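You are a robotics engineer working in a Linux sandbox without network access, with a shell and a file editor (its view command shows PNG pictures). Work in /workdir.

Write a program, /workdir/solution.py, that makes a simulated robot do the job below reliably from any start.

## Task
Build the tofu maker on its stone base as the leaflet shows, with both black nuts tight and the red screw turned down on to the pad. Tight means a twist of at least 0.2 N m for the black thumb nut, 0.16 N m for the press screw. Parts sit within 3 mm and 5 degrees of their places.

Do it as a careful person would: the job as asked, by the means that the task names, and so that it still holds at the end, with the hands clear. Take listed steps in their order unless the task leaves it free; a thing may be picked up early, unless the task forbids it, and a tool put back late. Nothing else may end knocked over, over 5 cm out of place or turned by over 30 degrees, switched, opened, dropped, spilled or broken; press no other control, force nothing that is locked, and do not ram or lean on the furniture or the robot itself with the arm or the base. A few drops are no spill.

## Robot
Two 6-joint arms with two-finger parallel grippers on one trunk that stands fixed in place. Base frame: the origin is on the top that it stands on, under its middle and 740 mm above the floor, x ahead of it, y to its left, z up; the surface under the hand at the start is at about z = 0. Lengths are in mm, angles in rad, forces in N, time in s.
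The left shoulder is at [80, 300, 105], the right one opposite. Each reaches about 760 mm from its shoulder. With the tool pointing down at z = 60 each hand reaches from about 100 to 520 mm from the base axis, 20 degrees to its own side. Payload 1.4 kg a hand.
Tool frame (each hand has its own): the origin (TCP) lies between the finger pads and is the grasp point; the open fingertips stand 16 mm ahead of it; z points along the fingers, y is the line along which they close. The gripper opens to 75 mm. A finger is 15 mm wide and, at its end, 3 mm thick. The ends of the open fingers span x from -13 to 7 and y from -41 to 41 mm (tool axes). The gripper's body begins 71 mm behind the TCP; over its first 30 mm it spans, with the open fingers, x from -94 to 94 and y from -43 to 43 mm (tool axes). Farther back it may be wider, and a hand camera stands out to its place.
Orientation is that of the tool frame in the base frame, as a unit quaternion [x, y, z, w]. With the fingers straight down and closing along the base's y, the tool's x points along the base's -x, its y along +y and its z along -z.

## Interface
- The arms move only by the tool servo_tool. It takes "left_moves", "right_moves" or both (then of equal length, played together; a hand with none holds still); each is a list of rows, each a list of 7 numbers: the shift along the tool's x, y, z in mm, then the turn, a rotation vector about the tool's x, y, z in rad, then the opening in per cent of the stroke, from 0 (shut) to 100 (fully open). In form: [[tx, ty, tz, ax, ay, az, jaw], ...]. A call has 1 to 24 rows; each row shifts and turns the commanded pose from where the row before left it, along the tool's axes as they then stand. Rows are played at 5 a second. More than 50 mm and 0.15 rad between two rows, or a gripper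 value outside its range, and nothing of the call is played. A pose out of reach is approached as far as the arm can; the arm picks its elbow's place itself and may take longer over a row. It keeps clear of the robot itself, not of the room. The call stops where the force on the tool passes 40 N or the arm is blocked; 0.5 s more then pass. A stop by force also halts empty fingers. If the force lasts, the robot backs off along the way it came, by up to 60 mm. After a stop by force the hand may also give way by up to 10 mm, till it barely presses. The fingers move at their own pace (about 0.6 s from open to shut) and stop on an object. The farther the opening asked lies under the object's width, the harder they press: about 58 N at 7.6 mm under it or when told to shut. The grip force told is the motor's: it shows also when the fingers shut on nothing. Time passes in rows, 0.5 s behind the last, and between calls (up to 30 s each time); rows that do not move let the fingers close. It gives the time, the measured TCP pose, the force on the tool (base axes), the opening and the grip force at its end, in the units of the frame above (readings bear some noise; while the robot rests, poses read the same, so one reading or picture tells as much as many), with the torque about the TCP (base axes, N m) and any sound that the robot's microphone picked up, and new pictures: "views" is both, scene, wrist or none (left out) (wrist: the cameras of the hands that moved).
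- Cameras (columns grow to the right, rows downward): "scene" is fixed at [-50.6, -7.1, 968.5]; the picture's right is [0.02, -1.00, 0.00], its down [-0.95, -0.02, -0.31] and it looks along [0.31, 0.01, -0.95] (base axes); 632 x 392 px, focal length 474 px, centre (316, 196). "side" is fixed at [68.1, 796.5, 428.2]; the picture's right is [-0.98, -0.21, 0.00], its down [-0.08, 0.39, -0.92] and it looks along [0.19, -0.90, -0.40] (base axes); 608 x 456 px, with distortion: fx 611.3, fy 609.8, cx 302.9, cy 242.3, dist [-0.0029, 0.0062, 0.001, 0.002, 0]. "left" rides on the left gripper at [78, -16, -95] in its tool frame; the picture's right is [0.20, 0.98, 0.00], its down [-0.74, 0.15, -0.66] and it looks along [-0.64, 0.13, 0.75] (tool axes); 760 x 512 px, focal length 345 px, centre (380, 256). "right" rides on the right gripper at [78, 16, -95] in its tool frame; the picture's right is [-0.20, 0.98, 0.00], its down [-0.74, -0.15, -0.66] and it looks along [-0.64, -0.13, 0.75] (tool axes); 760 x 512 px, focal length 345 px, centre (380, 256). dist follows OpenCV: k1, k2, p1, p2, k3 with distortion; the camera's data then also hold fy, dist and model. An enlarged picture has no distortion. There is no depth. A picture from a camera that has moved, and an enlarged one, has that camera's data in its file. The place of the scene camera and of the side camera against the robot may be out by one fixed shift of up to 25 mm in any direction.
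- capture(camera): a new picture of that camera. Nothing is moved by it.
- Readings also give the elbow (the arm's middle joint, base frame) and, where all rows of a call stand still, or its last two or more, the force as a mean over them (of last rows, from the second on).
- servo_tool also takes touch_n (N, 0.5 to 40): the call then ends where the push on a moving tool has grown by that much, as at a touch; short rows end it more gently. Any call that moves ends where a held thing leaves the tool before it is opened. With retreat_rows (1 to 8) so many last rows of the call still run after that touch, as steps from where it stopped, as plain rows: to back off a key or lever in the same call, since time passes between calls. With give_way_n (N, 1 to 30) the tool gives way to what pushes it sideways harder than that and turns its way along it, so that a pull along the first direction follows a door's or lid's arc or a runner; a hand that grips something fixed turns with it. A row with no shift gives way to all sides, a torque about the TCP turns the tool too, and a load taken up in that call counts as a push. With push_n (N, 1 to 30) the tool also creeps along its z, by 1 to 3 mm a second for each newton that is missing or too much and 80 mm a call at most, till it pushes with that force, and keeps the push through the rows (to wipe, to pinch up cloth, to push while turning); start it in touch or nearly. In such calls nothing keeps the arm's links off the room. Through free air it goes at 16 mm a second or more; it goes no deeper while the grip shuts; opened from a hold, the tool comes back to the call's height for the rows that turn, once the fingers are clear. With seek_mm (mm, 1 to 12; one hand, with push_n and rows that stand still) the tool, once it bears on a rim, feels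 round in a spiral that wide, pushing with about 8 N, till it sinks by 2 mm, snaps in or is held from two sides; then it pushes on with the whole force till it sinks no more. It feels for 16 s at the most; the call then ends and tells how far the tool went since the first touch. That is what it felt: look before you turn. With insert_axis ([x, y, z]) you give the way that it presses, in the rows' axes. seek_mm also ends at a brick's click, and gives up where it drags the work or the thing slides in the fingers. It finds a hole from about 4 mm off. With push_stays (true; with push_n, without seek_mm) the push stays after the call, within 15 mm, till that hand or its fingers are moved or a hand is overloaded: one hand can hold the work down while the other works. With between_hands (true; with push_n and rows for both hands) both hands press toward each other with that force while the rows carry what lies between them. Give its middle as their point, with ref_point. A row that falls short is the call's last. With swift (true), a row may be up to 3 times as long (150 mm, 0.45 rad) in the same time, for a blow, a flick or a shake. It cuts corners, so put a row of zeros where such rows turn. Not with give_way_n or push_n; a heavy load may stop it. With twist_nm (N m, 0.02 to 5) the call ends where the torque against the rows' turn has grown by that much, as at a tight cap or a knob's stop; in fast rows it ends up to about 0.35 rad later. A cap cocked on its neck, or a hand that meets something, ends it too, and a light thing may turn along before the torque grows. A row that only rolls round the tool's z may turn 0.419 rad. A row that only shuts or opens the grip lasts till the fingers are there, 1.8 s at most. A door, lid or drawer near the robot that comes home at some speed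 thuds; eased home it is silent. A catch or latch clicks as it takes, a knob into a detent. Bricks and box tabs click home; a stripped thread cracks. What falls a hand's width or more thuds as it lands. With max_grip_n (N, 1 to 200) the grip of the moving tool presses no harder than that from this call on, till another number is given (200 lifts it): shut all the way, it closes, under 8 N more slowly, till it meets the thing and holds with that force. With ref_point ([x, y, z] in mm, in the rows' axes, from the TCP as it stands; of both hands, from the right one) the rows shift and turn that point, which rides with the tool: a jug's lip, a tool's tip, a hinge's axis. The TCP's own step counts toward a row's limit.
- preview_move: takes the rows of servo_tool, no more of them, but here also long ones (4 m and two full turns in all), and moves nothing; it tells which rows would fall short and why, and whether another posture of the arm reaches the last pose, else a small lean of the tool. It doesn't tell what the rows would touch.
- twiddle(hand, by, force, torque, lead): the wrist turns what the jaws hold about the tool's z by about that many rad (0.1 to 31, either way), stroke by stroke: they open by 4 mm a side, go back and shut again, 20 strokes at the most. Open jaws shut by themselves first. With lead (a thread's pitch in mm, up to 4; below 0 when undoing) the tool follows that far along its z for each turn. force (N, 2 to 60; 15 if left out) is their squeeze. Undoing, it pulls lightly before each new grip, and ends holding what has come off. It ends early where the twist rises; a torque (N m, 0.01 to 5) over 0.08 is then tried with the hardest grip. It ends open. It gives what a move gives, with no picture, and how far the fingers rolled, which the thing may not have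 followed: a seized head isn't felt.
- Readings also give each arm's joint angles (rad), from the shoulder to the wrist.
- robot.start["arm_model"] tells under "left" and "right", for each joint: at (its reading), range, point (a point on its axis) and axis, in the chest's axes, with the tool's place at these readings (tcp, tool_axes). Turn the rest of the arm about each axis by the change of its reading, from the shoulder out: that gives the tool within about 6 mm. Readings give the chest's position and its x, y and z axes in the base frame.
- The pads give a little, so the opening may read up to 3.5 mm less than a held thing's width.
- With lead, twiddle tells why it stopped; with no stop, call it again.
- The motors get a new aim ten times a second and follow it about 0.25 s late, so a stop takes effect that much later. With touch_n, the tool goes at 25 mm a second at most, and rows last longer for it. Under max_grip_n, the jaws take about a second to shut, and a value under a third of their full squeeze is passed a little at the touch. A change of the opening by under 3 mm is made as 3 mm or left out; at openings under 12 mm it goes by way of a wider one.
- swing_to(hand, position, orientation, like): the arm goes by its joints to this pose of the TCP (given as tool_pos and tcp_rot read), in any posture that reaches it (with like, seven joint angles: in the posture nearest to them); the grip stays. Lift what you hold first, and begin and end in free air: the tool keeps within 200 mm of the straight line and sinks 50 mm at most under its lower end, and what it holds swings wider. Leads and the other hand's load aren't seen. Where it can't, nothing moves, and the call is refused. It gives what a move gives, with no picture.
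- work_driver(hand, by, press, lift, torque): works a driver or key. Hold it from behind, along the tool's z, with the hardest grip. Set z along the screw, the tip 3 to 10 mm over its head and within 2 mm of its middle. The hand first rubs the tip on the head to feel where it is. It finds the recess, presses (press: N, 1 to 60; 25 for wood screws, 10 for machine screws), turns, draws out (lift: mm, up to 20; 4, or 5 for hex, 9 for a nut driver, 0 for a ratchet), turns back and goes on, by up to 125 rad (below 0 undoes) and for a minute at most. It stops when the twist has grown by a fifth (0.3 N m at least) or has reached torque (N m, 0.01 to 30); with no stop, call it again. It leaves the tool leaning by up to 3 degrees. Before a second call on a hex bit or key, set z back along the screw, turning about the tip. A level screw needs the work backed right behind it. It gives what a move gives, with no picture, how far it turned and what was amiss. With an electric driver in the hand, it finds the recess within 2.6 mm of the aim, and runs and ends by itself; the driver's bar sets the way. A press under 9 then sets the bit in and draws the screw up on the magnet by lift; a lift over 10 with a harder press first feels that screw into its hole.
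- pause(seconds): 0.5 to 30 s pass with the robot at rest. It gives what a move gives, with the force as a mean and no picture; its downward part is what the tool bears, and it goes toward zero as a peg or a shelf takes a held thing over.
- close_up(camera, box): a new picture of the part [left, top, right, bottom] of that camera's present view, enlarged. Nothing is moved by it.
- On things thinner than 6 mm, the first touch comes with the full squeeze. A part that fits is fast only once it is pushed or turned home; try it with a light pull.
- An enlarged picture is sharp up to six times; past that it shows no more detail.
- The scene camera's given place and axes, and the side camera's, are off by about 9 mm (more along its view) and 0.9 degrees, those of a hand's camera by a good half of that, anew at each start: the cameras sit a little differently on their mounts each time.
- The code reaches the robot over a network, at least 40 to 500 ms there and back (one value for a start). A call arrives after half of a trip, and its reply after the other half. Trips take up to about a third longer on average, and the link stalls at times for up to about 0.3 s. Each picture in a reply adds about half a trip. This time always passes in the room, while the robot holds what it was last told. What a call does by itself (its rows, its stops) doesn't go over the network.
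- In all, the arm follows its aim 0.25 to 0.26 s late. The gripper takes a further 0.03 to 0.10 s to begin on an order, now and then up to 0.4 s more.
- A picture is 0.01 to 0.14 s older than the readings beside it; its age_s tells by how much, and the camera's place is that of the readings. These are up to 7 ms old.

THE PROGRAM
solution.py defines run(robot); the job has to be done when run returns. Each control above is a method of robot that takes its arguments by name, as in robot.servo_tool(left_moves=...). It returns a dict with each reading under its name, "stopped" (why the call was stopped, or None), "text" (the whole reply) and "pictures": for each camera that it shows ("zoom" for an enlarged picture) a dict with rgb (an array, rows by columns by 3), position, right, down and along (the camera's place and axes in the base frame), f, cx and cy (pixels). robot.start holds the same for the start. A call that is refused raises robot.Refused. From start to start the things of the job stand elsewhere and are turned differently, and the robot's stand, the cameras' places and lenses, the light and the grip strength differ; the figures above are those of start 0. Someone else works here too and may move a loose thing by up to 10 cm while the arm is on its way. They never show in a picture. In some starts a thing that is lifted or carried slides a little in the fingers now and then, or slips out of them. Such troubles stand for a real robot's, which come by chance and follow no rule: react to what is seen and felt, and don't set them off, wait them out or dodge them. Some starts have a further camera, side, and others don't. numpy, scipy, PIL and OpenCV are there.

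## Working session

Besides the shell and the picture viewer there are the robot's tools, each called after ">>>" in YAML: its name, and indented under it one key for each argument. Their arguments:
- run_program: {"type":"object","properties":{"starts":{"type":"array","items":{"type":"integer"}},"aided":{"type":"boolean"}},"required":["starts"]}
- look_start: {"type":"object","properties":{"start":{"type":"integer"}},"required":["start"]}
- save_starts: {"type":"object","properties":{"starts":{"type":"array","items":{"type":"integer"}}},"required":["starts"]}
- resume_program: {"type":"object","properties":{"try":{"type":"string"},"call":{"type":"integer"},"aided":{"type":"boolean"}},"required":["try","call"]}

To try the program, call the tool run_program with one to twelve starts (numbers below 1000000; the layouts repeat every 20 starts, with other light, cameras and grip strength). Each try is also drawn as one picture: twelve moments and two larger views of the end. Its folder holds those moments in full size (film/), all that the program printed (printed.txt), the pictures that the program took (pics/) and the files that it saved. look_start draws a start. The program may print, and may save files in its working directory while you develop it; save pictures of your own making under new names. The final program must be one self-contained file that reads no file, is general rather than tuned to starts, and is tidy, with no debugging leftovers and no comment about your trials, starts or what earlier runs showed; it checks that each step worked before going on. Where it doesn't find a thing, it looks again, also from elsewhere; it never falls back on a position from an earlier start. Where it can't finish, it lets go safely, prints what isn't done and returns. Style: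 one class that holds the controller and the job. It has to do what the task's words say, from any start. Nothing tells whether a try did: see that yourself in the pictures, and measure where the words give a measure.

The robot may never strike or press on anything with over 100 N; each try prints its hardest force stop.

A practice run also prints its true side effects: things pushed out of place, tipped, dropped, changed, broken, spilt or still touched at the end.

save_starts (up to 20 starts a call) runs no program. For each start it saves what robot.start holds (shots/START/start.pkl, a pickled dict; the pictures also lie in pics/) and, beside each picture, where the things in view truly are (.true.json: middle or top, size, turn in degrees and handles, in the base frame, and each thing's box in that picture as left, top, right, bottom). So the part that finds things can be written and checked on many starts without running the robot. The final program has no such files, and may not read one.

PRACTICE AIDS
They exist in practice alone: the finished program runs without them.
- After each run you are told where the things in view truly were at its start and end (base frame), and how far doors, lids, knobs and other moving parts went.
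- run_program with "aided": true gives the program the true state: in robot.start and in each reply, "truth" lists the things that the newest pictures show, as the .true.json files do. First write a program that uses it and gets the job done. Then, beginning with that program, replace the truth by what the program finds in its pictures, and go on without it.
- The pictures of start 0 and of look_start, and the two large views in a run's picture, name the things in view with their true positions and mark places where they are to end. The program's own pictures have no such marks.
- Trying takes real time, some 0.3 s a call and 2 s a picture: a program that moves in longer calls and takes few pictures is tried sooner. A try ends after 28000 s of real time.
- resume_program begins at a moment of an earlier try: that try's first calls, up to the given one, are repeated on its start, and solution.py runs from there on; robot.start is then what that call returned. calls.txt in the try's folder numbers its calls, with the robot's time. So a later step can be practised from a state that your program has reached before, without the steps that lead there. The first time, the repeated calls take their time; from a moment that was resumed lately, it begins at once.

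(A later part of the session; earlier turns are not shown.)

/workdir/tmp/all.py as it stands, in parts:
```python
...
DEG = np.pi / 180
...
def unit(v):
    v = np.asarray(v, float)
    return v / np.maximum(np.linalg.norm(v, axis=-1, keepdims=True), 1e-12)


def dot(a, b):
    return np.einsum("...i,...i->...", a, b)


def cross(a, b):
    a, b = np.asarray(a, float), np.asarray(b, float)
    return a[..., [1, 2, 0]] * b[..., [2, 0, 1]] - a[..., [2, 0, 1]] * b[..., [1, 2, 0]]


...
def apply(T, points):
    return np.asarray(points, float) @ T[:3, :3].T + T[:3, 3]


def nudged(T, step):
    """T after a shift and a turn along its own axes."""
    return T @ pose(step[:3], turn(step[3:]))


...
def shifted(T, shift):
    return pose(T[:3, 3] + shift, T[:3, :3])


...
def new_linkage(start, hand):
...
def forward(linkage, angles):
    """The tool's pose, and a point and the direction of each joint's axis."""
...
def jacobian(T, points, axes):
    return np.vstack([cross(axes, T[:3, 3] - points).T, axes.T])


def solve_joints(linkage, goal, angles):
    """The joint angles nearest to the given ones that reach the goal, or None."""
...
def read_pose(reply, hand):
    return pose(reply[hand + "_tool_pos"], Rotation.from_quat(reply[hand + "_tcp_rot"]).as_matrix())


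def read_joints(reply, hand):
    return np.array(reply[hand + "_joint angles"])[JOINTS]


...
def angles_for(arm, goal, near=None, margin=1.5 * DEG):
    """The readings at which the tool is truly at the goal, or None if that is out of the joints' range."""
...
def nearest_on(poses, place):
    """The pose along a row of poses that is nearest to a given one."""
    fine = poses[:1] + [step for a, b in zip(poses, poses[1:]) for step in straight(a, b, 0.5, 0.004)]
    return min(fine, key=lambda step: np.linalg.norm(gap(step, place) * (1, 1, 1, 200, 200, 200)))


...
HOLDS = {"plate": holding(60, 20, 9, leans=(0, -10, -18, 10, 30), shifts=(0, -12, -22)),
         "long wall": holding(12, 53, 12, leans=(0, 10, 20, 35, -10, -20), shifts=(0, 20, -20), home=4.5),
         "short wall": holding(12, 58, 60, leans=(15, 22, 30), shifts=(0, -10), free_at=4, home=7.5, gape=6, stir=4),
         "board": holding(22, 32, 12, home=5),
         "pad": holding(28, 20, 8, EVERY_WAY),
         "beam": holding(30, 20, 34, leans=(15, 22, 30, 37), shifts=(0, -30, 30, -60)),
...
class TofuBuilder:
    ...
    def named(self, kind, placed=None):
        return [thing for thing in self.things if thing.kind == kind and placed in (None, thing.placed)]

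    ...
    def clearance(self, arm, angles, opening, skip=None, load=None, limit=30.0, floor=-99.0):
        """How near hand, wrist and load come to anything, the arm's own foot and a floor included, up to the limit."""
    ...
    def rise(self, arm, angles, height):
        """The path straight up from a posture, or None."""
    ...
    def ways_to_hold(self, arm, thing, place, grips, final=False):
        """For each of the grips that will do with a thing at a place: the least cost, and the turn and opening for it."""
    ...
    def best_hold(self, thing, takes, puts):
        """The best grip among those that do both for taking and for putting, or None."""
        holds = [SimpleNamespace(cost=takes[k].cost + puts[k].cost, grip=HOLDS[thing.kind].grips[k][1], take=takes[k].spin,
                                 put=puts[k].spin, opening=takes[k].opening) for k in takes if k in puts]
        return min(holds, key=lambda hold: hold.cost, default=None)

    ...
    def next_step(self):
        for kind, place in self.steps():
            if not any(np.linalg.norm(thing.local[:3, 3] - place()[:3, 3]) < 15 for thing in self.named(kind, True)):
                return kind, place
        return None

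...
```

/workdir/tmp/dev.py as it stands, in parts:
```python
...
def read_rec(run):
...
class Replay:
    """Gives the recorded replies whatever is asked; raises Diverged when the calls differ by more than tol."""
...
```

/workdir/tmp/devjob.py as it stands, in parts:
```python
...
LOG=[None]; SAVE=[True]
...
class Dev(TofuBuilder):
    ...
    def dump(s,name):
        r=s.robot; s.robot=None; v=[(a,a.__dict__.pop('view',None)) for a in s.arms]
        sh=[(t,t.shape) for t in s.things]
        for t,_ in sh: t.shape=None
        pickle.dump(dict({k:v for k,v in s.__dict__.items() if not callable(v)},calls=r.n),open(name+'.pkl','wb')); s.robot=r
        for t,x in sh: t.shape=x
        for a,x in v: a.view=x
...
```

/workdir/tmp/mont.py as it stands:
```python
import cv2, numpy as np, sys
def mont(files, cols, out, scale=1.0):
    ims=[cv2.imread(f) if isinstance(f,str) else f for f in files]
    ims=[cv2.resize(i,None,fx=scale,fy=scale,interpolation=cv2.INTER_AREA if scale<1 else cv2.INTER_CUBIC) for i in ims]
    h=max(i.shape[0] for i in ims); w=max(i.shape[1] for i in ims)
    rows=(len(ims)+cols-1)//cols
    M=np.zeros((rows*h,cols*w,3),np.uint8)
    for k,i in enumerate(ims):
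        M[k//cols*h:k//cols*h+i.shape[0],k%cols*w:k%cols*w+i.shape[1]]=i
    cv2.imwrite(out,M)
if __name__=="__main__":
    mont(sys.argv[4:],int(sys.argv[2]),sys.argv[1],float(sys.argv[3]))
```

View /tmp/m.png

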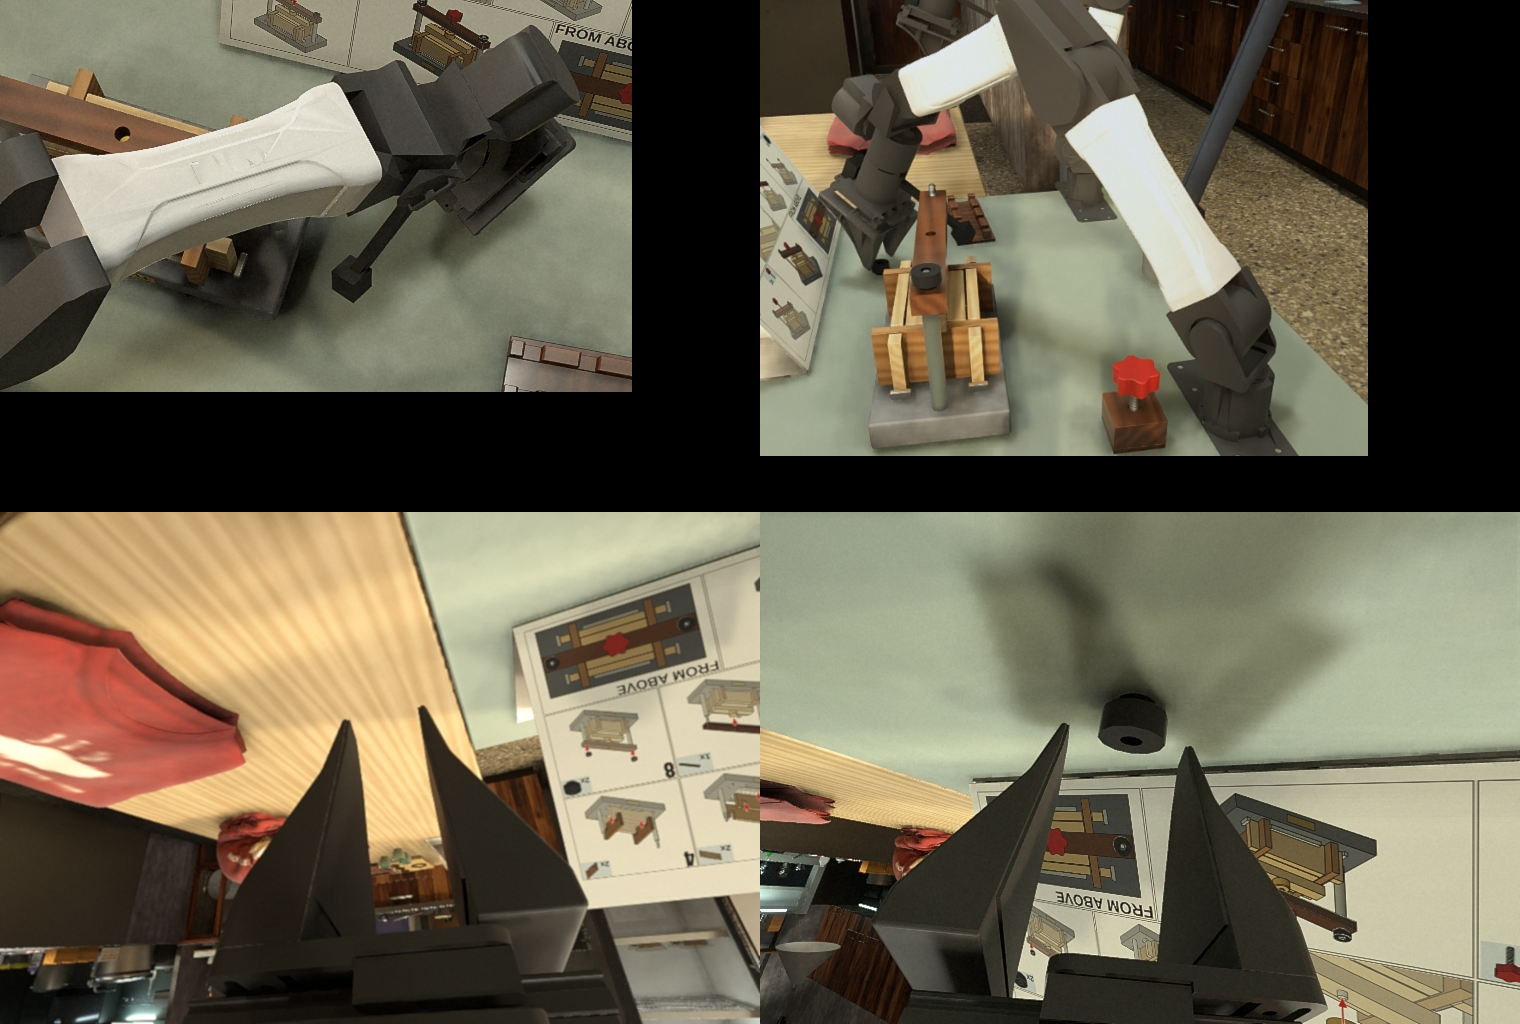

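```bash
cd /workdir/tmp && cat > lag.py <<'EOF'
from dev import *
def lags(run,hand='left'):
    rec=read_rec(run); st=rec[0][2]; L=new_linkage(st,hand); cmd=read_pose(st,hand); q=read_joints(st,hand); aim=q.copy(); out=[]
    for n,(m,a,r) in enumerate(rec):
        if m!='servo_tool' or isinstance(r,str) or hand+'_moves' not in a: continue
        poses=[cmd]
        for row in a[hand+'_moves']: poses.append(nudged(poses[-1],np.array(row[:6])))
        cmd=poses[-1]
        if r['stopped']:
            cmd=read_pose(r,hand)
            if 'the measured one' not in r['text']: cmd=nearest_on(poses,cmd)
        q1=solve_joints(L,read_pose(r,hand),read_joints(r,hand)); 
        if q1 is None: continue
        a1=solve_joints(L,cmd,q1); prev=solve_joints(L,poses[max(len(poses)-4,0)],q1)
        if a1 is None or prev is None: continue
        T,pts,ax=forward(L,q1)
        out.append(dict(n=n,q=q1,dq=q1-q,aim=a1,daim=a1-aim,last=a1-prev,lag=a1-q1,T=T,pts=pts,ax=ax,F=r[hand+'_wrist_force'],rows=len(poses)-1,op=r[hand+'_opening']))
        q,aim=q1,a1
    return out
if __name__=='__main__':
    np.set_printoptions(precision=2)
    o=lags(sys.argv[1]); lo,hi=int(sys.argv[2]),int(sys.argv[3])
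    for e in o:
        if lo<=e['n']<=hi: print(e['n'],e['rows'],'z %.1f'%e['T'][2,3],'dq',e['dq'][:4]/DEG,'lag',e['lag']/DEG)
EOF
OMP_NUM_THREADS=1 python3 lag.py 030_start87 446 472; OMP_NUM_THREADS=1 python3 lag.py 030_start80 290 297
```

```text
446 7 z 218.6 dq [-2.26 -5.41  2.52  7.07] lag [-0.37 -0.75  0.72  0.32 -1.14 -1.34]
447 12 z 222.3 dq [ 27.45  58.82 -71.7   -4.42] lag [ 0.82 -1.9   3.79 -2.23  0.21  0.26]
448 8 z 63.6 dq [  0.9    0.75  32.3  -19.43] lag [ 0.59 -2.34  1.82 -1.65  0.02 -0.05]
449 3 z 44.4 dq [-0.49 -1.54  7.27 -6.85] lag [ 0.08 -1.72  0.84 -0.88 -0.64 -0.72]
450 5 z 25.6 dq [ 0.3  -0.17  4.81 -5.53] lag [ 0.62 -0.22  0.38 -0.47 -0.6  -0.71]
451 2 z 25.6 dq [ 0.07  0.07 -0.19  0.39] lag [ 0.63 -0.38  0.02  0.21 -0.75 -0.67]
452 2 z 25.6 dq [-0.02  0.03 -0.03 -0.21] lag [ 0.67 -0.16  0.04 -0.7  -0.54 -0.6 ]
453 6 z 156.4 dq [ -0.6   -0.87 -27.52  24.57] lag [ 0.18 -1.29 -0.19 -0.57 -0.07 -0.37]
454 5 z 159.6 dq [ 1.86 -2.63  0.79 12.17] lag [ 0.69 -2.29  2.02 -0.71 -0.59 -1.  ]
455 3 z 109.0 dq [  0.08  -5.03  20.41 -15.59] lag [ 0.84 -2.04  1.52 -0.95  0.24  0.17]
456 2 z 165.3 dq [ -0.4    2.76 -17.68  13.93] lag [ 0.2   0.52 -1.03  0.61 -0.14 -0.28]
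457 5 z 163.3 dq [-1.75  5.19 -5.5  -9.45] lag [ 0.29  0.12  0.04 -0.7   0.4   0.37]
458 6 z 69.8 dq [  0.77  -0.1   20.53 -15.41] lag [ 0.71 -1.25  0.4  -0.46 -0.07  0.2 ]
459 5 z 50.9 dq [-0.18  0.1   4.21 -4.77] lag [ 0.1   0.03  1.29 -1.21 -1.   -0.74]
460 2 z 43.8 dq [-0.26 -0.11  1.75 -1.69] lag [ 0.18  0.39  0.13 -0.14 -0.7  -0.66]
461 5 z 25.8 dq [ 0.35  0.66  3.01 -3.76] lag [ 0.75  0.47  0.68 -0.79  0.21 -0.  ]
462 2 z 16.8 dq [-0.03  0.97  0.12 -0.26] lag [ 0.9  -0.04  0.76 -0.9  -0.39 -0.5 ]
463 2 z 17.3 dq [ 0.2  -0.04  0.04 -0.22] lag [ 0.81 -1.91  0.96 -0.9   0.12 -0.04]
464 7 z 153.0 dq [ -0.51   0.35 -30.97  27.09] lag [ 0.35 -1.67  0.24 -0.42 -0.02 -0.42]
465 5 z 158.1 dq [ 2.02 -5.21  5.23  9.48] lag [ 0.65 -1.87  1.13  0.03 -0.64 -0.98]
466 3 z 109.3 dq [  0.06  -4.64  19.27 -14.73] lag [ 0.57 -1.82  1.18 -0.81 -0.02  0.  ]
467 2 z 161.9 dq [ -0.3    4.07 -19.11  14.64] lag [ 0.25  0.29 -0.42  0.31  0.22 -0.39]
468 5 z 160.0 dq [-1.88  4.83 -5.12 -9.57] lag [ 0.2  -0.54  1.27 -1.71  0.48  0.21]
469 6 z 73.2 dq [  0.64  -1.38  21.69 -16.76] lag [ 0.53 -1.37  0.87 -0.69 -0.1  -0.24]
470 6 z 49.2 dq [-0.44  0.2   4.99 -5.03] lag [ 0.21  0.24  1.07 -1.02 -0.37 -0.43]
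471 6 z 23.6 dq [ 0.35  0.69  4.63 -5.18] lag [ 0.62  0.43  0.7  -0.94  0.27  0.07]
472 2 z 21.8 dq [-0.36  0.31 -0.12 -0.27] lag [ 0.27  0.53  0.11 -0.84 -0.41 -0.55]
290 2 z 220.5 dq [ -0.32   3.41 -15.71  12.4 ] lag [-0.48 -0.1   0.68 -0.55 -0.15 -0.28]
291 12 z 230.6 dq [ 44.7   23.09 -31.01  -7.65] lag [ 0.4  -1.01  2.8  -1.69  0.44  0.21]
292 8 z 77.1 dq [  0.53   8.68  19.34 -11.19] lag [ 0.2  -2.01  3.05 -2.09 -0.08 -0.05]
293 6 z 53.4 dq [-0.43 -0.99  7.06 -6.85] lag [-0.35 -1.37  1.9  -1.21  0.35  0.03]
294 6 z 32.0 dq [ 0.4   0.27  4.48 -5.21] lag [ 0.2   0.49  1.62 -0.96 -0.11 -0.  ]
295 2 z 30.2 dq [-0.08  0.28 -0.1   0.91] lag [ 0.34  0.23  1.08 -0.9   0.65  0.2 ]
296 2 z 31.0 dq [ 0.09  0.04 -0.22 -0.46] lag [ 0.26  0.22  1.08 -1.29  0.53  0.21]
297 8 z 239.2 dq [ -0.61  -7.9  -33.32  24.79] lag [-0.05 -2.73  4.57 -2.67  0.53  0.44]
```

```bash
cd /workdir/tmp && cat > lag2.py <<'EOF'
from lag import *
np.set_printoptions(precision=2,suppress=True,linewidth=170)
for run in sys.argv[1:]:
    o=lags(run); o=[e for e in o if e['n']<480]
    rows=[];y=[]
    # features per joint: way, load ; shared: cartesian offset (6)
    way=np.zeros(6)
    for e in o:
        way=np.where(np.abs(e['dq'])>0.15*DEG,np.sign(e['dq']),way)
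        ok=(np.abs(e['dq'])>0.5*DEG)&(np.sign(e['last'])!=-np.sign(e['dq']))&(e['rows']>2)&(e['T'][2,3]>60)
        Ji=np.linalg.inv(jacobian(e['T'],e['pts'],e['ax']))
        load=dot(cross(apply(e['T'],(-44,0,-90))-e['pts'],-Z),e['ax'])/300
        for j in np.flatnonzero(ok):
            I=np.eye(6)[j]
            rows.append(np.r_[I*way[j],I*load[j],I,I*way[j]*abs(load[j]),Ji[j,:3]/DEG,Ji[j,:3]@unit(e['T'][:3,3]-e['pts'][1])/DEG,j,e['n']]); y.append(e['lag'][j]/DEG)
    R=np.array(rows); y=np.array(y); j=R[:,-2]
    for name,cols in (('way+const',np.r_[0:6,12:18]),('+load',np.r_[0:18]),('+wayload',np.r_[0:24]),('+cart',np.r_[0:18,24:27]),('+radial',np.r_[0:18,27]),('all',np.r_[0:28])):
        A=R[:,cols]; w=np.ones(len(y))
        for _ in range(5):
            c=np.linalg.solve(A.T@(A*w[:,None])+1e-2*np.eye(len(cols)),A.T@(w*y)); r=y-A@c; w=1/(1+(r/0.4)**2)
        print(run[-2:],name.ljust(10),'rms',np.array([np.sqrt(np.mean(r[j==k]**2)) for k in range(6)]), c if name in('+cart',) else '')
EOF
OMP_NUM_THREADS=1 python3 lag2.py 030_start87 030_start80 030_start89
```

```text
87 way+const  rms [0.24 0.49 0.52 0.45 0.54 1.14] 
87 +load      rms [0.24 0.37 0.52 0.44 0.52 1.14] 
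87 +wayload   rms [0.24 0.37 0.51 0.44 0.48 1.14] 
87 +cart      rms [0.23 0.31 0.36 0.4  0.51 1.13] [ 0.26  0.59  0.64  0.44  0.46  0.43  0.   -0.87 -0.55  0.01  0.45  0.    0.16  0.87  0.06  0.04  0.01 -0.    0.06  0.97 -1.16]
87 +radial    rms [0.24 0.33 0.36 0.41 0.52 1.16] 
87 all        rms [0.23 0.3  0.35 0.39 0.47 1.14] 
80 way+const  rms [0.29 0.49 0.54 0.38 0.44 0.68] 
80 +load      rms [0.29 0.4  0.54 0.37 0.44 0.68] 
80 +wayload   rms [0.29 0.39 0.54 0.38 0.43 0.68] 
80 +cart      rms [0.25 0.34 0.42 0.35 0.43 0.66] [ 0.25  0.61  0.51  0.37  0.38  0.36  0.   -0.77  0.6  -1.05 -0.18  0.01 -0.01  0.89 -1.01  0.11  0.11 -0.1  -1.11  1.44 -1.69]
80 +radial    rms [0.3  0.37 0.45 0.36 0.44 0.69] 
80 all        rms [0.25 0.33 0.42 0.34 0.42 0.65] 
89 way+const  rms [0.29 0.43 0.6  0.47 0.41 1.1 ] 
89 +load      rms [0.29 0.42 0.59 0.47 0.39 1.1 ] 
89 +wayload   rms [0.29 0.4  0.59 0.46 0.35 1.1 ] 
89 +cart      rms [0.3  0.42 0.61 0.47 0.39 1.1 ] [ 0.25  0.59  0.53  0.42  0.57  0.41  0.   -0.36  0.32 -0.64  1.01 -0.    0.3   0.38 -0.62  0.22  0.01  0.15  0.36 -0.34 -0.3 ]
89 +radial    rms [0.29 0.43 0.6  0.47 0.39 1.1 ] 
89 all        rms [0.31 0.4  0.6  0.45 0.35 1.11] 
```

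```bash
cd /workdir/tmp && cat > lag3.py <<'EOF'
from lag import *
np.set_printoptions(precision=2,suppress=True,linewidth=170)
data={}
if os.path.exists('lags.pkl'): data=pickle.load(open('lags.pkl','rb'))
else:
    for k in (80,81,83,85,86,87,88,89,90,91): data[k]=lags(f'030_start{k}')
    pickle.dump(data,open('lags.pkl','wb'))
def feats(e,way):
    Ji=np.linalg.inv(jacobian(e['T'],e['pts'],e['ax']))
    load=dot(cross(apply(e['T'],(-44,0,-90))-e['pts'],-Z),e['ax'])/300
    M=np.eye(6); M[:3,3:]=cross(np.eye(3),e['T'][:3,3]-(400,300,110)).T
    return np.hstack([np.diag(way),np.diag(load),np.eye(6),Ji@M])
def run(o,s0,q,noise,show=False,x0=None):
    x=np.r_[np.full(6,.45*DEG),np.zeros(18)] if x0 is None else x0.copy(); P=np.diag(s0**2); way=np.zeros(6); res=[]
    for e in o:
        if e['n']>400: break
        way=np.where(np.abs(e['dq'])>0.15*DEG,np.sign(e['dq']),way)
        ok=(np.abs(e['dq'])>0.4*DEG)&(np.sign(e['last'])!=-np.sign(e['dq']))&(np.abs(e['F'][2])<12)
        Hm=feats(e,way); r=e['lag']-Hm@x; P+=np.diag(q**2)*min(np.abs(e['dq']).max(),1)
        if e['rows']>2 and ok.any():
            if e['n']>30: res.append(np.r_[np.where(ok,r,np.nan)/DEG,np.linalg.norm((jacobian(e['T'],e['pts'],e['ax'])@np.where(ok,r,0))[:3])])
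            Hk=Hm[ok]; R=np.diag((noise[ok]*(1+(r[ok]/DEG/1.0)**2)**.5)**2); Kk=P@Hk.T@np.linalg.inv(Hk@P@Hk.T+R); x=x+Kk@r[ok]; P=P-Kk@Hk@P
            if show and e['n']%25<2: print(e['n'],x[18:21],x[21:]/DEG)
    res=np.array(res); return np.sqrt(np.nanmean(res**2,0)),x
v=lambda *a:np.concatenate([np.broadcast_to(t,(n,)) for t,n in zip(a,(6,6,6,3,3))]).astype(float)
N=np.full(6,.25*DEG)
if __name__=='__main__':
  for name,s0,q in (('adhoc-like',v(.2*DEG,0,.5*DEG,0,0),v(.03*DEG,0,.25*DEG,0,0)),('load',v(.2*DEG,.6*DEG,.5*DEG,0,0),v(.01*DEG,0,.1*DEG,0,0)),('rigid',v(.2*DEG,.6*DEG,.3*DEG,3,.6*DEG),v(.01*DEG,0,.01*DEG,.1,.01*DEG)),('rigid drift',v(.2*DEG,.6*DEG,.3*DEG,3,.6*DEG),v(.01*DEG,0,.03*DEG,.5,.05*DEG)),('rigid only',v(.2*DEG,.6*DEG,0,3,.6*DEG),v(.01*DEG,0,0,.3,.03*DEG))):
    out=[run(o,s0,q,N) for o in data.values()]; print(name.ljust(12),np.mean([r for r,x in out],0))
    if name=='rigid':
        for r,x in out: print('   band',x[:6]/DEG,'load',x[7:11]/DEG,'c',x[12:18]/DEG,x[18:21],x[21:]/DEG)
EOF
OMP_NUM_THREADS=1 python3 lag3.py
```

```text
adhoc-like   [0.17 0.33 0.37 0.33 0.35 0.36 2.44]
load         [0.16 0.31 0.36 0.32 0.34 0.42 2.41]
rigid        [0.16 0.3  0.33 0.32 0.35 0.45 2.35]
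   band [0.27 0.65 0.53 0.37 0.28 0.26] load [-0.45 -0.05 -0.57 -0.4 ] c [-0.05  0.39  0.08 -0.18  0.04 -0.03] [ 0.2   1.63 -0.12] [ 0.09 -0.12 -0.04]
   band [0.23 0.62 0.43 0.34 0.61 0.57] load [-0.    0.02 -0.33  0.75] c [ 0.1  -0.13 -0.21 -0.14 -0.09 -0.15] [ 1.42 -0.03 -2.12] [ 0.08 -0.14 -0.1 ]
   band [0.2  0.65 0.6  0.29 0.4  0.73] load [-0.3  -0.09 -0.31  0.15] c [ 0.04  0.22  0.05  0.06  0.03 -0.09] [0.16 1.98 0.33] [ 0.02 -0.08 -0.15]
   band [0.28 0.56 0.54 0.44 0.41 0.35] load [-0.27 -0.19 -0.31 -0.32] c [ 0.01  0.2  -0.11  0.12 -0.05  0.11] [-0.94 -0.41 -1.25] [ 0.05 -0.14 -0.05]
   band [0.26 0.57 0.44 0.36 0.3  0.42] load [-0.11 -0.04 -0.28 -0.46] c [ 0.15  0.07  0.06 -0.07  0.05 -0.08] [ 0.12  1.09 -0.36] [-0.   -0.18 -0.25]
   band [0.24 0.54 0.58 0.45 0.38 0.43] load [-0.1  -0.37 -0.07 -0.09] c [ 0.    0.2   0.25 -0.18 -0.03 -0.1 ] [1.07 0.06 0.52] [ 0.08 -0.19  0.01]
   band [0.22 0.6  0.5  0.42 0.42 0.45] load [-0.38  0.08 -0.78 -0.73] c [-0.04  0.36 -0.32  0.17  0.02 -0.03] [-1.56 -0.79  2.02] [-0.01  0.13  0.07]
   band [0.25 0.69 0.62 0.49 0.51 0.56] load [-0.2   0.16 -0.37  1.13] c [ 0.11  0.04 -0.11 -0.14 -0.09  0.13] [-0.65  1.05  0.03] [ 0.19 -0.01 -0.19]
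   band [0.31 0.45 0.54 0.57 0.47 0.65] load [ 0.    0.09 -0.51  1.23] c [ 0.02 -0.12 -0.1  -0.06 -0.1  -0.01] [ 0.86  1.12 -0.38] [-0.13 -0.15 -0.1 ]
   band [0.2  0.64 0.46 0.29 0.29 0.46] load [-0.29 -0.07 -0.34 -0.65] c [ 0.06  0.22 -0.02 -0.01  0.1   0.  ] [ 0.74 -0.22 -1.74] [-0.05 -0.05 -0.12]
rigid drift  [0.17 0.31 0.35 0.32 0.34 0.39 2.34]
rigid only   [0.17 0.3  0.33 0.32 0.34 0.42 2.33]
```

```bash
cd /workdir/tmp && ls ../runs/030_start84/s0* ../runs/030_start82/s0* | tr '\n' ' '; grep -E "^(ferry|hold|PICK)" ../runs/030_start84/log.txt | head -5; grep -E "^(ferry|hold|PICK)" ../runs/030_start82/log.txt | sed -n '5,12p'; cat > x.py <<'EOF'
from dev import *
SAVE[0]=False; LOG[0]=sys.stdout
for run,n in (('030_start84',35),('030_start82',123)):
    f=sorted(glob.glob(f'/workdir/runs/{run}/s0*.pkl'))[-1]
    s=Dev(Replay(run)); s.load(f); kind,place=s.next_step(); arm=s.left
    thing=min(s.named(kind, False), key=lambda thing: np.linalg.norm(thing.local[:3, 3] - place()[:3, 3]))
    puts=s.ways_to_hold(arm, thing, place(), range(len(HOLDS[kind].grips)), final=True)
    h=s.best_hold(thing, s.ways_to_hold(arm, thing, thing.local, puts), puts)
    goal=shifted(thing.local@h.take@h.grip,Z*50); q=angles_for(arm,goal); print(kind,h.cost,goal[:3,3],q/DEG,'from',arm.tool.local[:3,3],arm.angles/DEG)
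    for height in np.arange(100,340,40.):
        up,down=s.rise(arm,arm.angles,height),s.rise(arm,q,height)
        if up and down:
            print(height,np.array([s.clearance(arm,a,h.opening,None,None,30,70) for a in np.linspace(up[-1],down[-1],10)]),down[-1]/DEG)
        else: print(height,bool(up),bool(down))
EOF
OMP_NUM_THREADS=1 python3 x.py
```

```text
../runs/030_start82/s0011.pkl ../runs/030_start82/s0055.pkl ../runs/030_start82/s0100.pkl ../runs/030_start82/s0121.pkl ../runs/030_start84/s0011.pkl ../runs/030_start84/s0033.pkl ferry right [150. -20.] 30 15.0
PICK right plate [270.7 -78.7   0. ]
hold plate 8.0 [ 0.  0. 20.] 0 75.0
PICK left plate [149.7 -21.   -0.5]
hold plate 8.1 [ 0.  0. 20.] 0 75.0
ferry right [210. -20.] 90 8.3
PICK right long wall [ 240.1 -267.7   10.1]
hold long wall 2.2 [ 0.  0. 53.] 10 30
PICK left long wall [208.5 -20.1  -0.3]
ferry right [150. -80.] 30 9.8
PICK right long wall [ 233.  -313.2    6.8]
hold long wall 3.2 [-20.   0.  53.] -10 30
PICK left long wall [149.  -80.5   0.1]
plate 8.07747423232803 [149.7 -21.   69.5] [ 65.2  13.9 101.2  66.9  88.8  93.4] from [161.2  -9.5 103.2] [ 71.4  12.2  94.5  65.6  83.2 -33.5]
100.0 [16.1 14.1 13.  12.6 12.9  2.3 -0.2  2.1 14.4 13.9] [65.2 13.  95.3 73.7 88.8 93.4]
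140.0 [30.  30.  30.  30.  23.8  2.3 -0.2  2.1 18.8 30. ] [65.1 13.  86.2 82.8 88.8 93.3]
180.0 [30.  30.  30.  30.  26.   4.6 -2.3 -0.6  9.8 30. ] [64.4  6.8 85.2 82.1 87.4 92.8]
220.0 [30.  30.  30.  30.  30.  10.5 -6.2 -4.4  5.7 25.3] [63.5  1.7 83.3 81.3 85.9 92.3]
260.0 [26.3 30.  30.  30.  30.  16.7 -3.2 -8.   1.8 21.1] [62.6 -2.4 80.7 80.2 84.2 92. ]
300.0 [24.5 30.  30.  30.  30.  22.2  1.2 -8.2 -0.4 19. ] [62.1 -1.6 71.4 84.6 83.2 92. ]
long wall 3.179250184828609 [131.7 -90.2 103.2] [65.8 24.1 82.6 76.1 76.9 96.6] from [158.2 -74.1 115.3] [ 72.7  24.5  75.7  73.5  80.4 -32.7]
100.0 [26.8 24.4 21.9 20.4 13.5  0.7  7.9 18.3 17.4 16.2] [65.8 24.1 82.6 76.1 76.9 96.6]
140.0 [27.4 30.  30.  30.  13.4  0.6  7.5 30.  30.  30. ] [65.7 24.2 74.  84.6 76.9 96.5]
180.0 [28.9 30.  30.  30.  11.8 -1.3 -3.  23.1 30.  30. ] [64.8 17.9 75.  82.3 74.9 95.9]
220.0 [27.9 30.  30.  30.   9.1 -4.2 -6.3  8.7 30.  30. ] [63.9 12.5 75.  80.1 72.8 95.6]
260.0 [30.  30.  30.  29.1  7.  -6.6 -9.7  1.5 23.9 30. ] [63.4 12.  67.5 84.2 71.6 95.5]
300.0 [ 30.   30.   30.   28.1   7.1  -8.8 -12.9  -7.6  14.5  30. ] [62.4  8.4 65.8 81.8 69.2 95.6]
```

```bash
cd /workdir && grep -H "SLID" runs/030_*/log.txt runs/029_*/log.txt | cut -c6-150 | sed 's/\/log.txt//; s/  */ /g'; grep -H -B3 "left the tool" runs/027_*/log.txt runs/029*/log.txt| cut -c6-220 | sed 's/\/log.txt//; s/  */ /g'
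```

```text
030_start80: #81 held long wall 0.65 op 11.2 grip 58.4 [-0.7 0.9 3. -3.1 1.7 -0.1] (4 -2 -5) SLID
030_start80: #84 held long wall 0.77 op 11.2 grip 57.9 [ 0.8 -0.9 -3.3 2.9 -2.2 -0. ] (2 1 -1 tilt3) SLID
030_start80: #575 held screw 0.66 op 38.5 grip 58.2 [ 0.8 -0. -1.7 -0.4 -5.5 0.1] (5 3 1) SLID
030_start81: #548 held screw 0.63 op 38.6 grip 51.9 [-1. 0.1 3.5 0.1 1.3 0.1] (5 1 -1) SLID
030_start86: #77 held long wall 0.84 op 11.0 grip 55.5 [ 1.7 -0.2 9.9 -0.2 -3.4 -0.1] (2 0 -0 tilt3) SLID
030_start89: #238 held board 0.57 op 21.0 grip 50.9 [ 1.4 -0.1 10.2 -0.6 -4. 0.3] (0 1 2 tilt4) SLID
029_start66: #366 held board 0.72 op 21.2 grip 54.8 [-0.2 -0.1 -3.5 -1. -0.6 -0.1] (3 1 -1 tilt4) SLID
029_start72: #43 held long wall 0.85 op 11.0 grip 58.9 [ 1. -0.1 5.4 -0.3 -1.5 0. ] (-0 2 1 tilt1) SLID
029_start72: #62 held long wall 0.80 op 11.0 grip 59.4 [ 1.5 0.1 6.5 0.3 -2.2 0.1] (2 1 -2 tilt2) SLID
029_start72: #85 held long wall 0.83 op 11.0 grip 59.1 [ 1.3 0.3 4.8 0.6 -1.3 -0.1] (-1 0 1 tilt1) SLID
029_start72: #105 held long wall 0.83 op 11.2 grip 59.5 [ 1.6 -0. 3.2 0. -0.5 -0. ] (0 0 1 tilt1) SLID
027_start40-#27 left at [167.8 2.4 51.9] miss [ 0.3 -1.8 2.5 -0.3 -0. 0.2] F [-0.1 -0.2 -1.5] 
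027_start40-#28 left at [169.2 3.4 145. ] miss [-0.5 -0.3 0.7 -0.3 -0.1 -0.1] F [-1.5 3.8 -1.8] 
027_start40-#29 left at [346.6 145.1 144.7] miss [-1.4 -0.3 1.1 0.1 0.3 -0.2] F [-4.9 2. -3.9] 
027_start40: #30 TEXT ['stopped in row 5 (left hand): the held thing left the tool; the commanded pose is now the measured one']
027_start40:#30 left at [344.7 140.8 74.7] miss [ 0.5 4. -3.9 0.3 -0.1 0.2] F [-0.9 0.8 0.5] stopped in row 5 (left hand): the held thing left the tool; the commanded pose is now the measured one

027_start40- ~~~~~~~~~~~^^^^^^^^^^^^^^^^^^^^^^^^^^^^^^^^^^^^^^^^^^^^^^^^^^^^^^^^^^^^^
027_start40- File "solution.py", line 1259, in travel
027_start40- raise Trouble("the %s arm was stopped on its way: %s" % (arm.hand, arm.stopped))
027_start40:<run_path>.Trouble: the left arm was stopped on its way: stopped in row 5 (left hand): the held thing left the tool; the commanded pose is now the measured one

027_start41-#197 left at [231.3 1.5 85.3] miss [-0. -0.7 0.3 -0.3 0.2 0. ] F [ 0.8 -0.4 0.6] 
027_start41- #198 t=449.0 seen B76 S64 L90 S84 Pd82 N74 N78
027_start41-#198 left at [230.5 0.3 60.6] miss [ 0.8 0.4 0. 0.2 0. -0.2] F [ 0.3 -0.5 1.3] 
027_start41: #200 TEXT ['stopped in row 7 (left hand): the held thing left the tool; the commanded pose is now the measured one']
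027_start41:#200 left at [230.9 0.1 93.7] miss [-1. -0.3 0.8 -0.2 0. 0.2] F [-1.3 -0.7 -2.9] stopped in row 7 (left hand): the held thing left the tool; the commanded pose is now the measured one

027_start41-swing 120 None [-7.2 0.8 8.5 0.3 0.2 -0. ] [-2.9 2.3 -4. ] [-0.08, -0.01, -0.06] 41.4 1099.0
027_start41-swing -120 None [-5.5 -1.6 11.6 -0.4 -0.9 0.1] [-3. -0.4 -1.9] [-0.02, -0.02, 0.08] 0.0 1105.4
027_start41-swing 120 None [-7.1 0.7 9. 0.3 -0.1 0.1] [-3.4 2.8 -2.9] [-0.08, 0.0, -0.06] 41.4 1109.9
027_start41: #396 TEXT ['stopped in row 1 (left hand): the held thing left the tool; the commanded pose is now the measured one']
027_start41:swing -120 stopped in row 1 (left hand): the held thing left the tool; the commanded pose is now the measured one [ -9.7 -8.9 12.4 0.1 -0.4 120. ] [-0.4 1.1 1.7] [-0.06, 0.09, 0.0] 0.0 111

027_start43-#83 left at [172.7 -19.2 81.6] miss [ 0.2 -0.3 -0.3 0.2 -0.1 0.2] F [ 0.2 -2. 0.8] 
027_start43- #84 t=195.8 seen B61 S90 L84 Bd82 Pd88 Bm89 St98
027_start43-#84 left at [171.7 -20.1 56.1] miss [-0.5 -0.2 -0.6 0.2 0.3 0.2] F [0.6 0.7 2.2] 
027_start43: #86 TEXT ['stopped in row 7 (left hand): the held thing left the tool; the commanded pose is now the measured one']
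027_start43:#86 left at [172.4 -20.3 89.6] miss [-0.9 0.1 0.7 -0.1 0. 0.1] F [ 0. 0. -2.4] stopped in row 7 (left hand): the held thing left the tool; the commanded pose is now the measured one

027_start46-swing 120 None [ 1.9 1.8 9.5 -0.2 0.5 -0.1] [-2.5 5. -3.2] [-0.04, -0.02, -0.06] 41.6 890.6
027_start46-swing -120 None [ 0.6 0.1 8.4 -0.6 0.5 -0.1] [-2.8 1.2 0. ] [0.06, 0.02, 0.05] 23.0 899.0
027_start46-swing 120 None [ 1.7 2.2 9. 0.1 -0.1 -0.1] [-2.8 5.7 -4.2] [-0.08, 0.0, -0.08] 41.0 903.4
027_start46: #337 TEXT ['stopped in row 1 (left hand): the held thing left the tool; the commanded pose is now the measured one']
027_start46:swing -120 stopped in row 1 (left hand): the held thing left the tool; the commanded pose is now the measured one [ -3.7 -5.7 11.7 -0.3 0.1 119.8] [-0.9 1.3 -1.9] [0.02, -0.01, 0.02] 0.0 90

027_start51-#9 left at [300.7 -71.4 41.7] miss [-0.4 2.3 2.7 0.1 0.3 -0.1] F [ 4.3 -7.6 1.4] 
027_start51- #10 t=26.5 seen B84 P81 S74 N78 N80
027_start51-#10 left at [299.5 -67.8 21.1] miss [ 0.5 -0.9 -1.3 0.4 0.2 -0.1] F [ 1.1 -3.4 0.8] 
027_start51: #12 TEXT ['stopped in row 7 (left hand): the held thing left the tool; the commanded pose is now the measured one']
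027_start51:#12 left at [300.5 -67.6 56.8] miss [-0.4 0.3 -0.8 0.1 0.2 0.3] F [-0.1 -0.5 0.7] stopped in row 7 (left hand): the held thing left the tool; the commanded pose is now the measured one

029_start63- #82 held long wall 0.77 op 11.2 grip 59.1 [-0.1 0. -0.9 -0.4 -0.5 -0.1] (3 1 1 tilt1) 
029_start63- #82 t=184.0 cpu0.1 seen S78(3 2 0) S83(4 2 0)
029_start63-#82 right at [ 244.9 -310.7 96.1] miss [ 0.5 0.9 1.9 0. -0.2 0.2] F [-0.9 0.2 -2.6]
029_start63: #83 TEXT ['stopped in row 5 (right hand): the held thing left the tool; the commanded pose is now the measured one']
```

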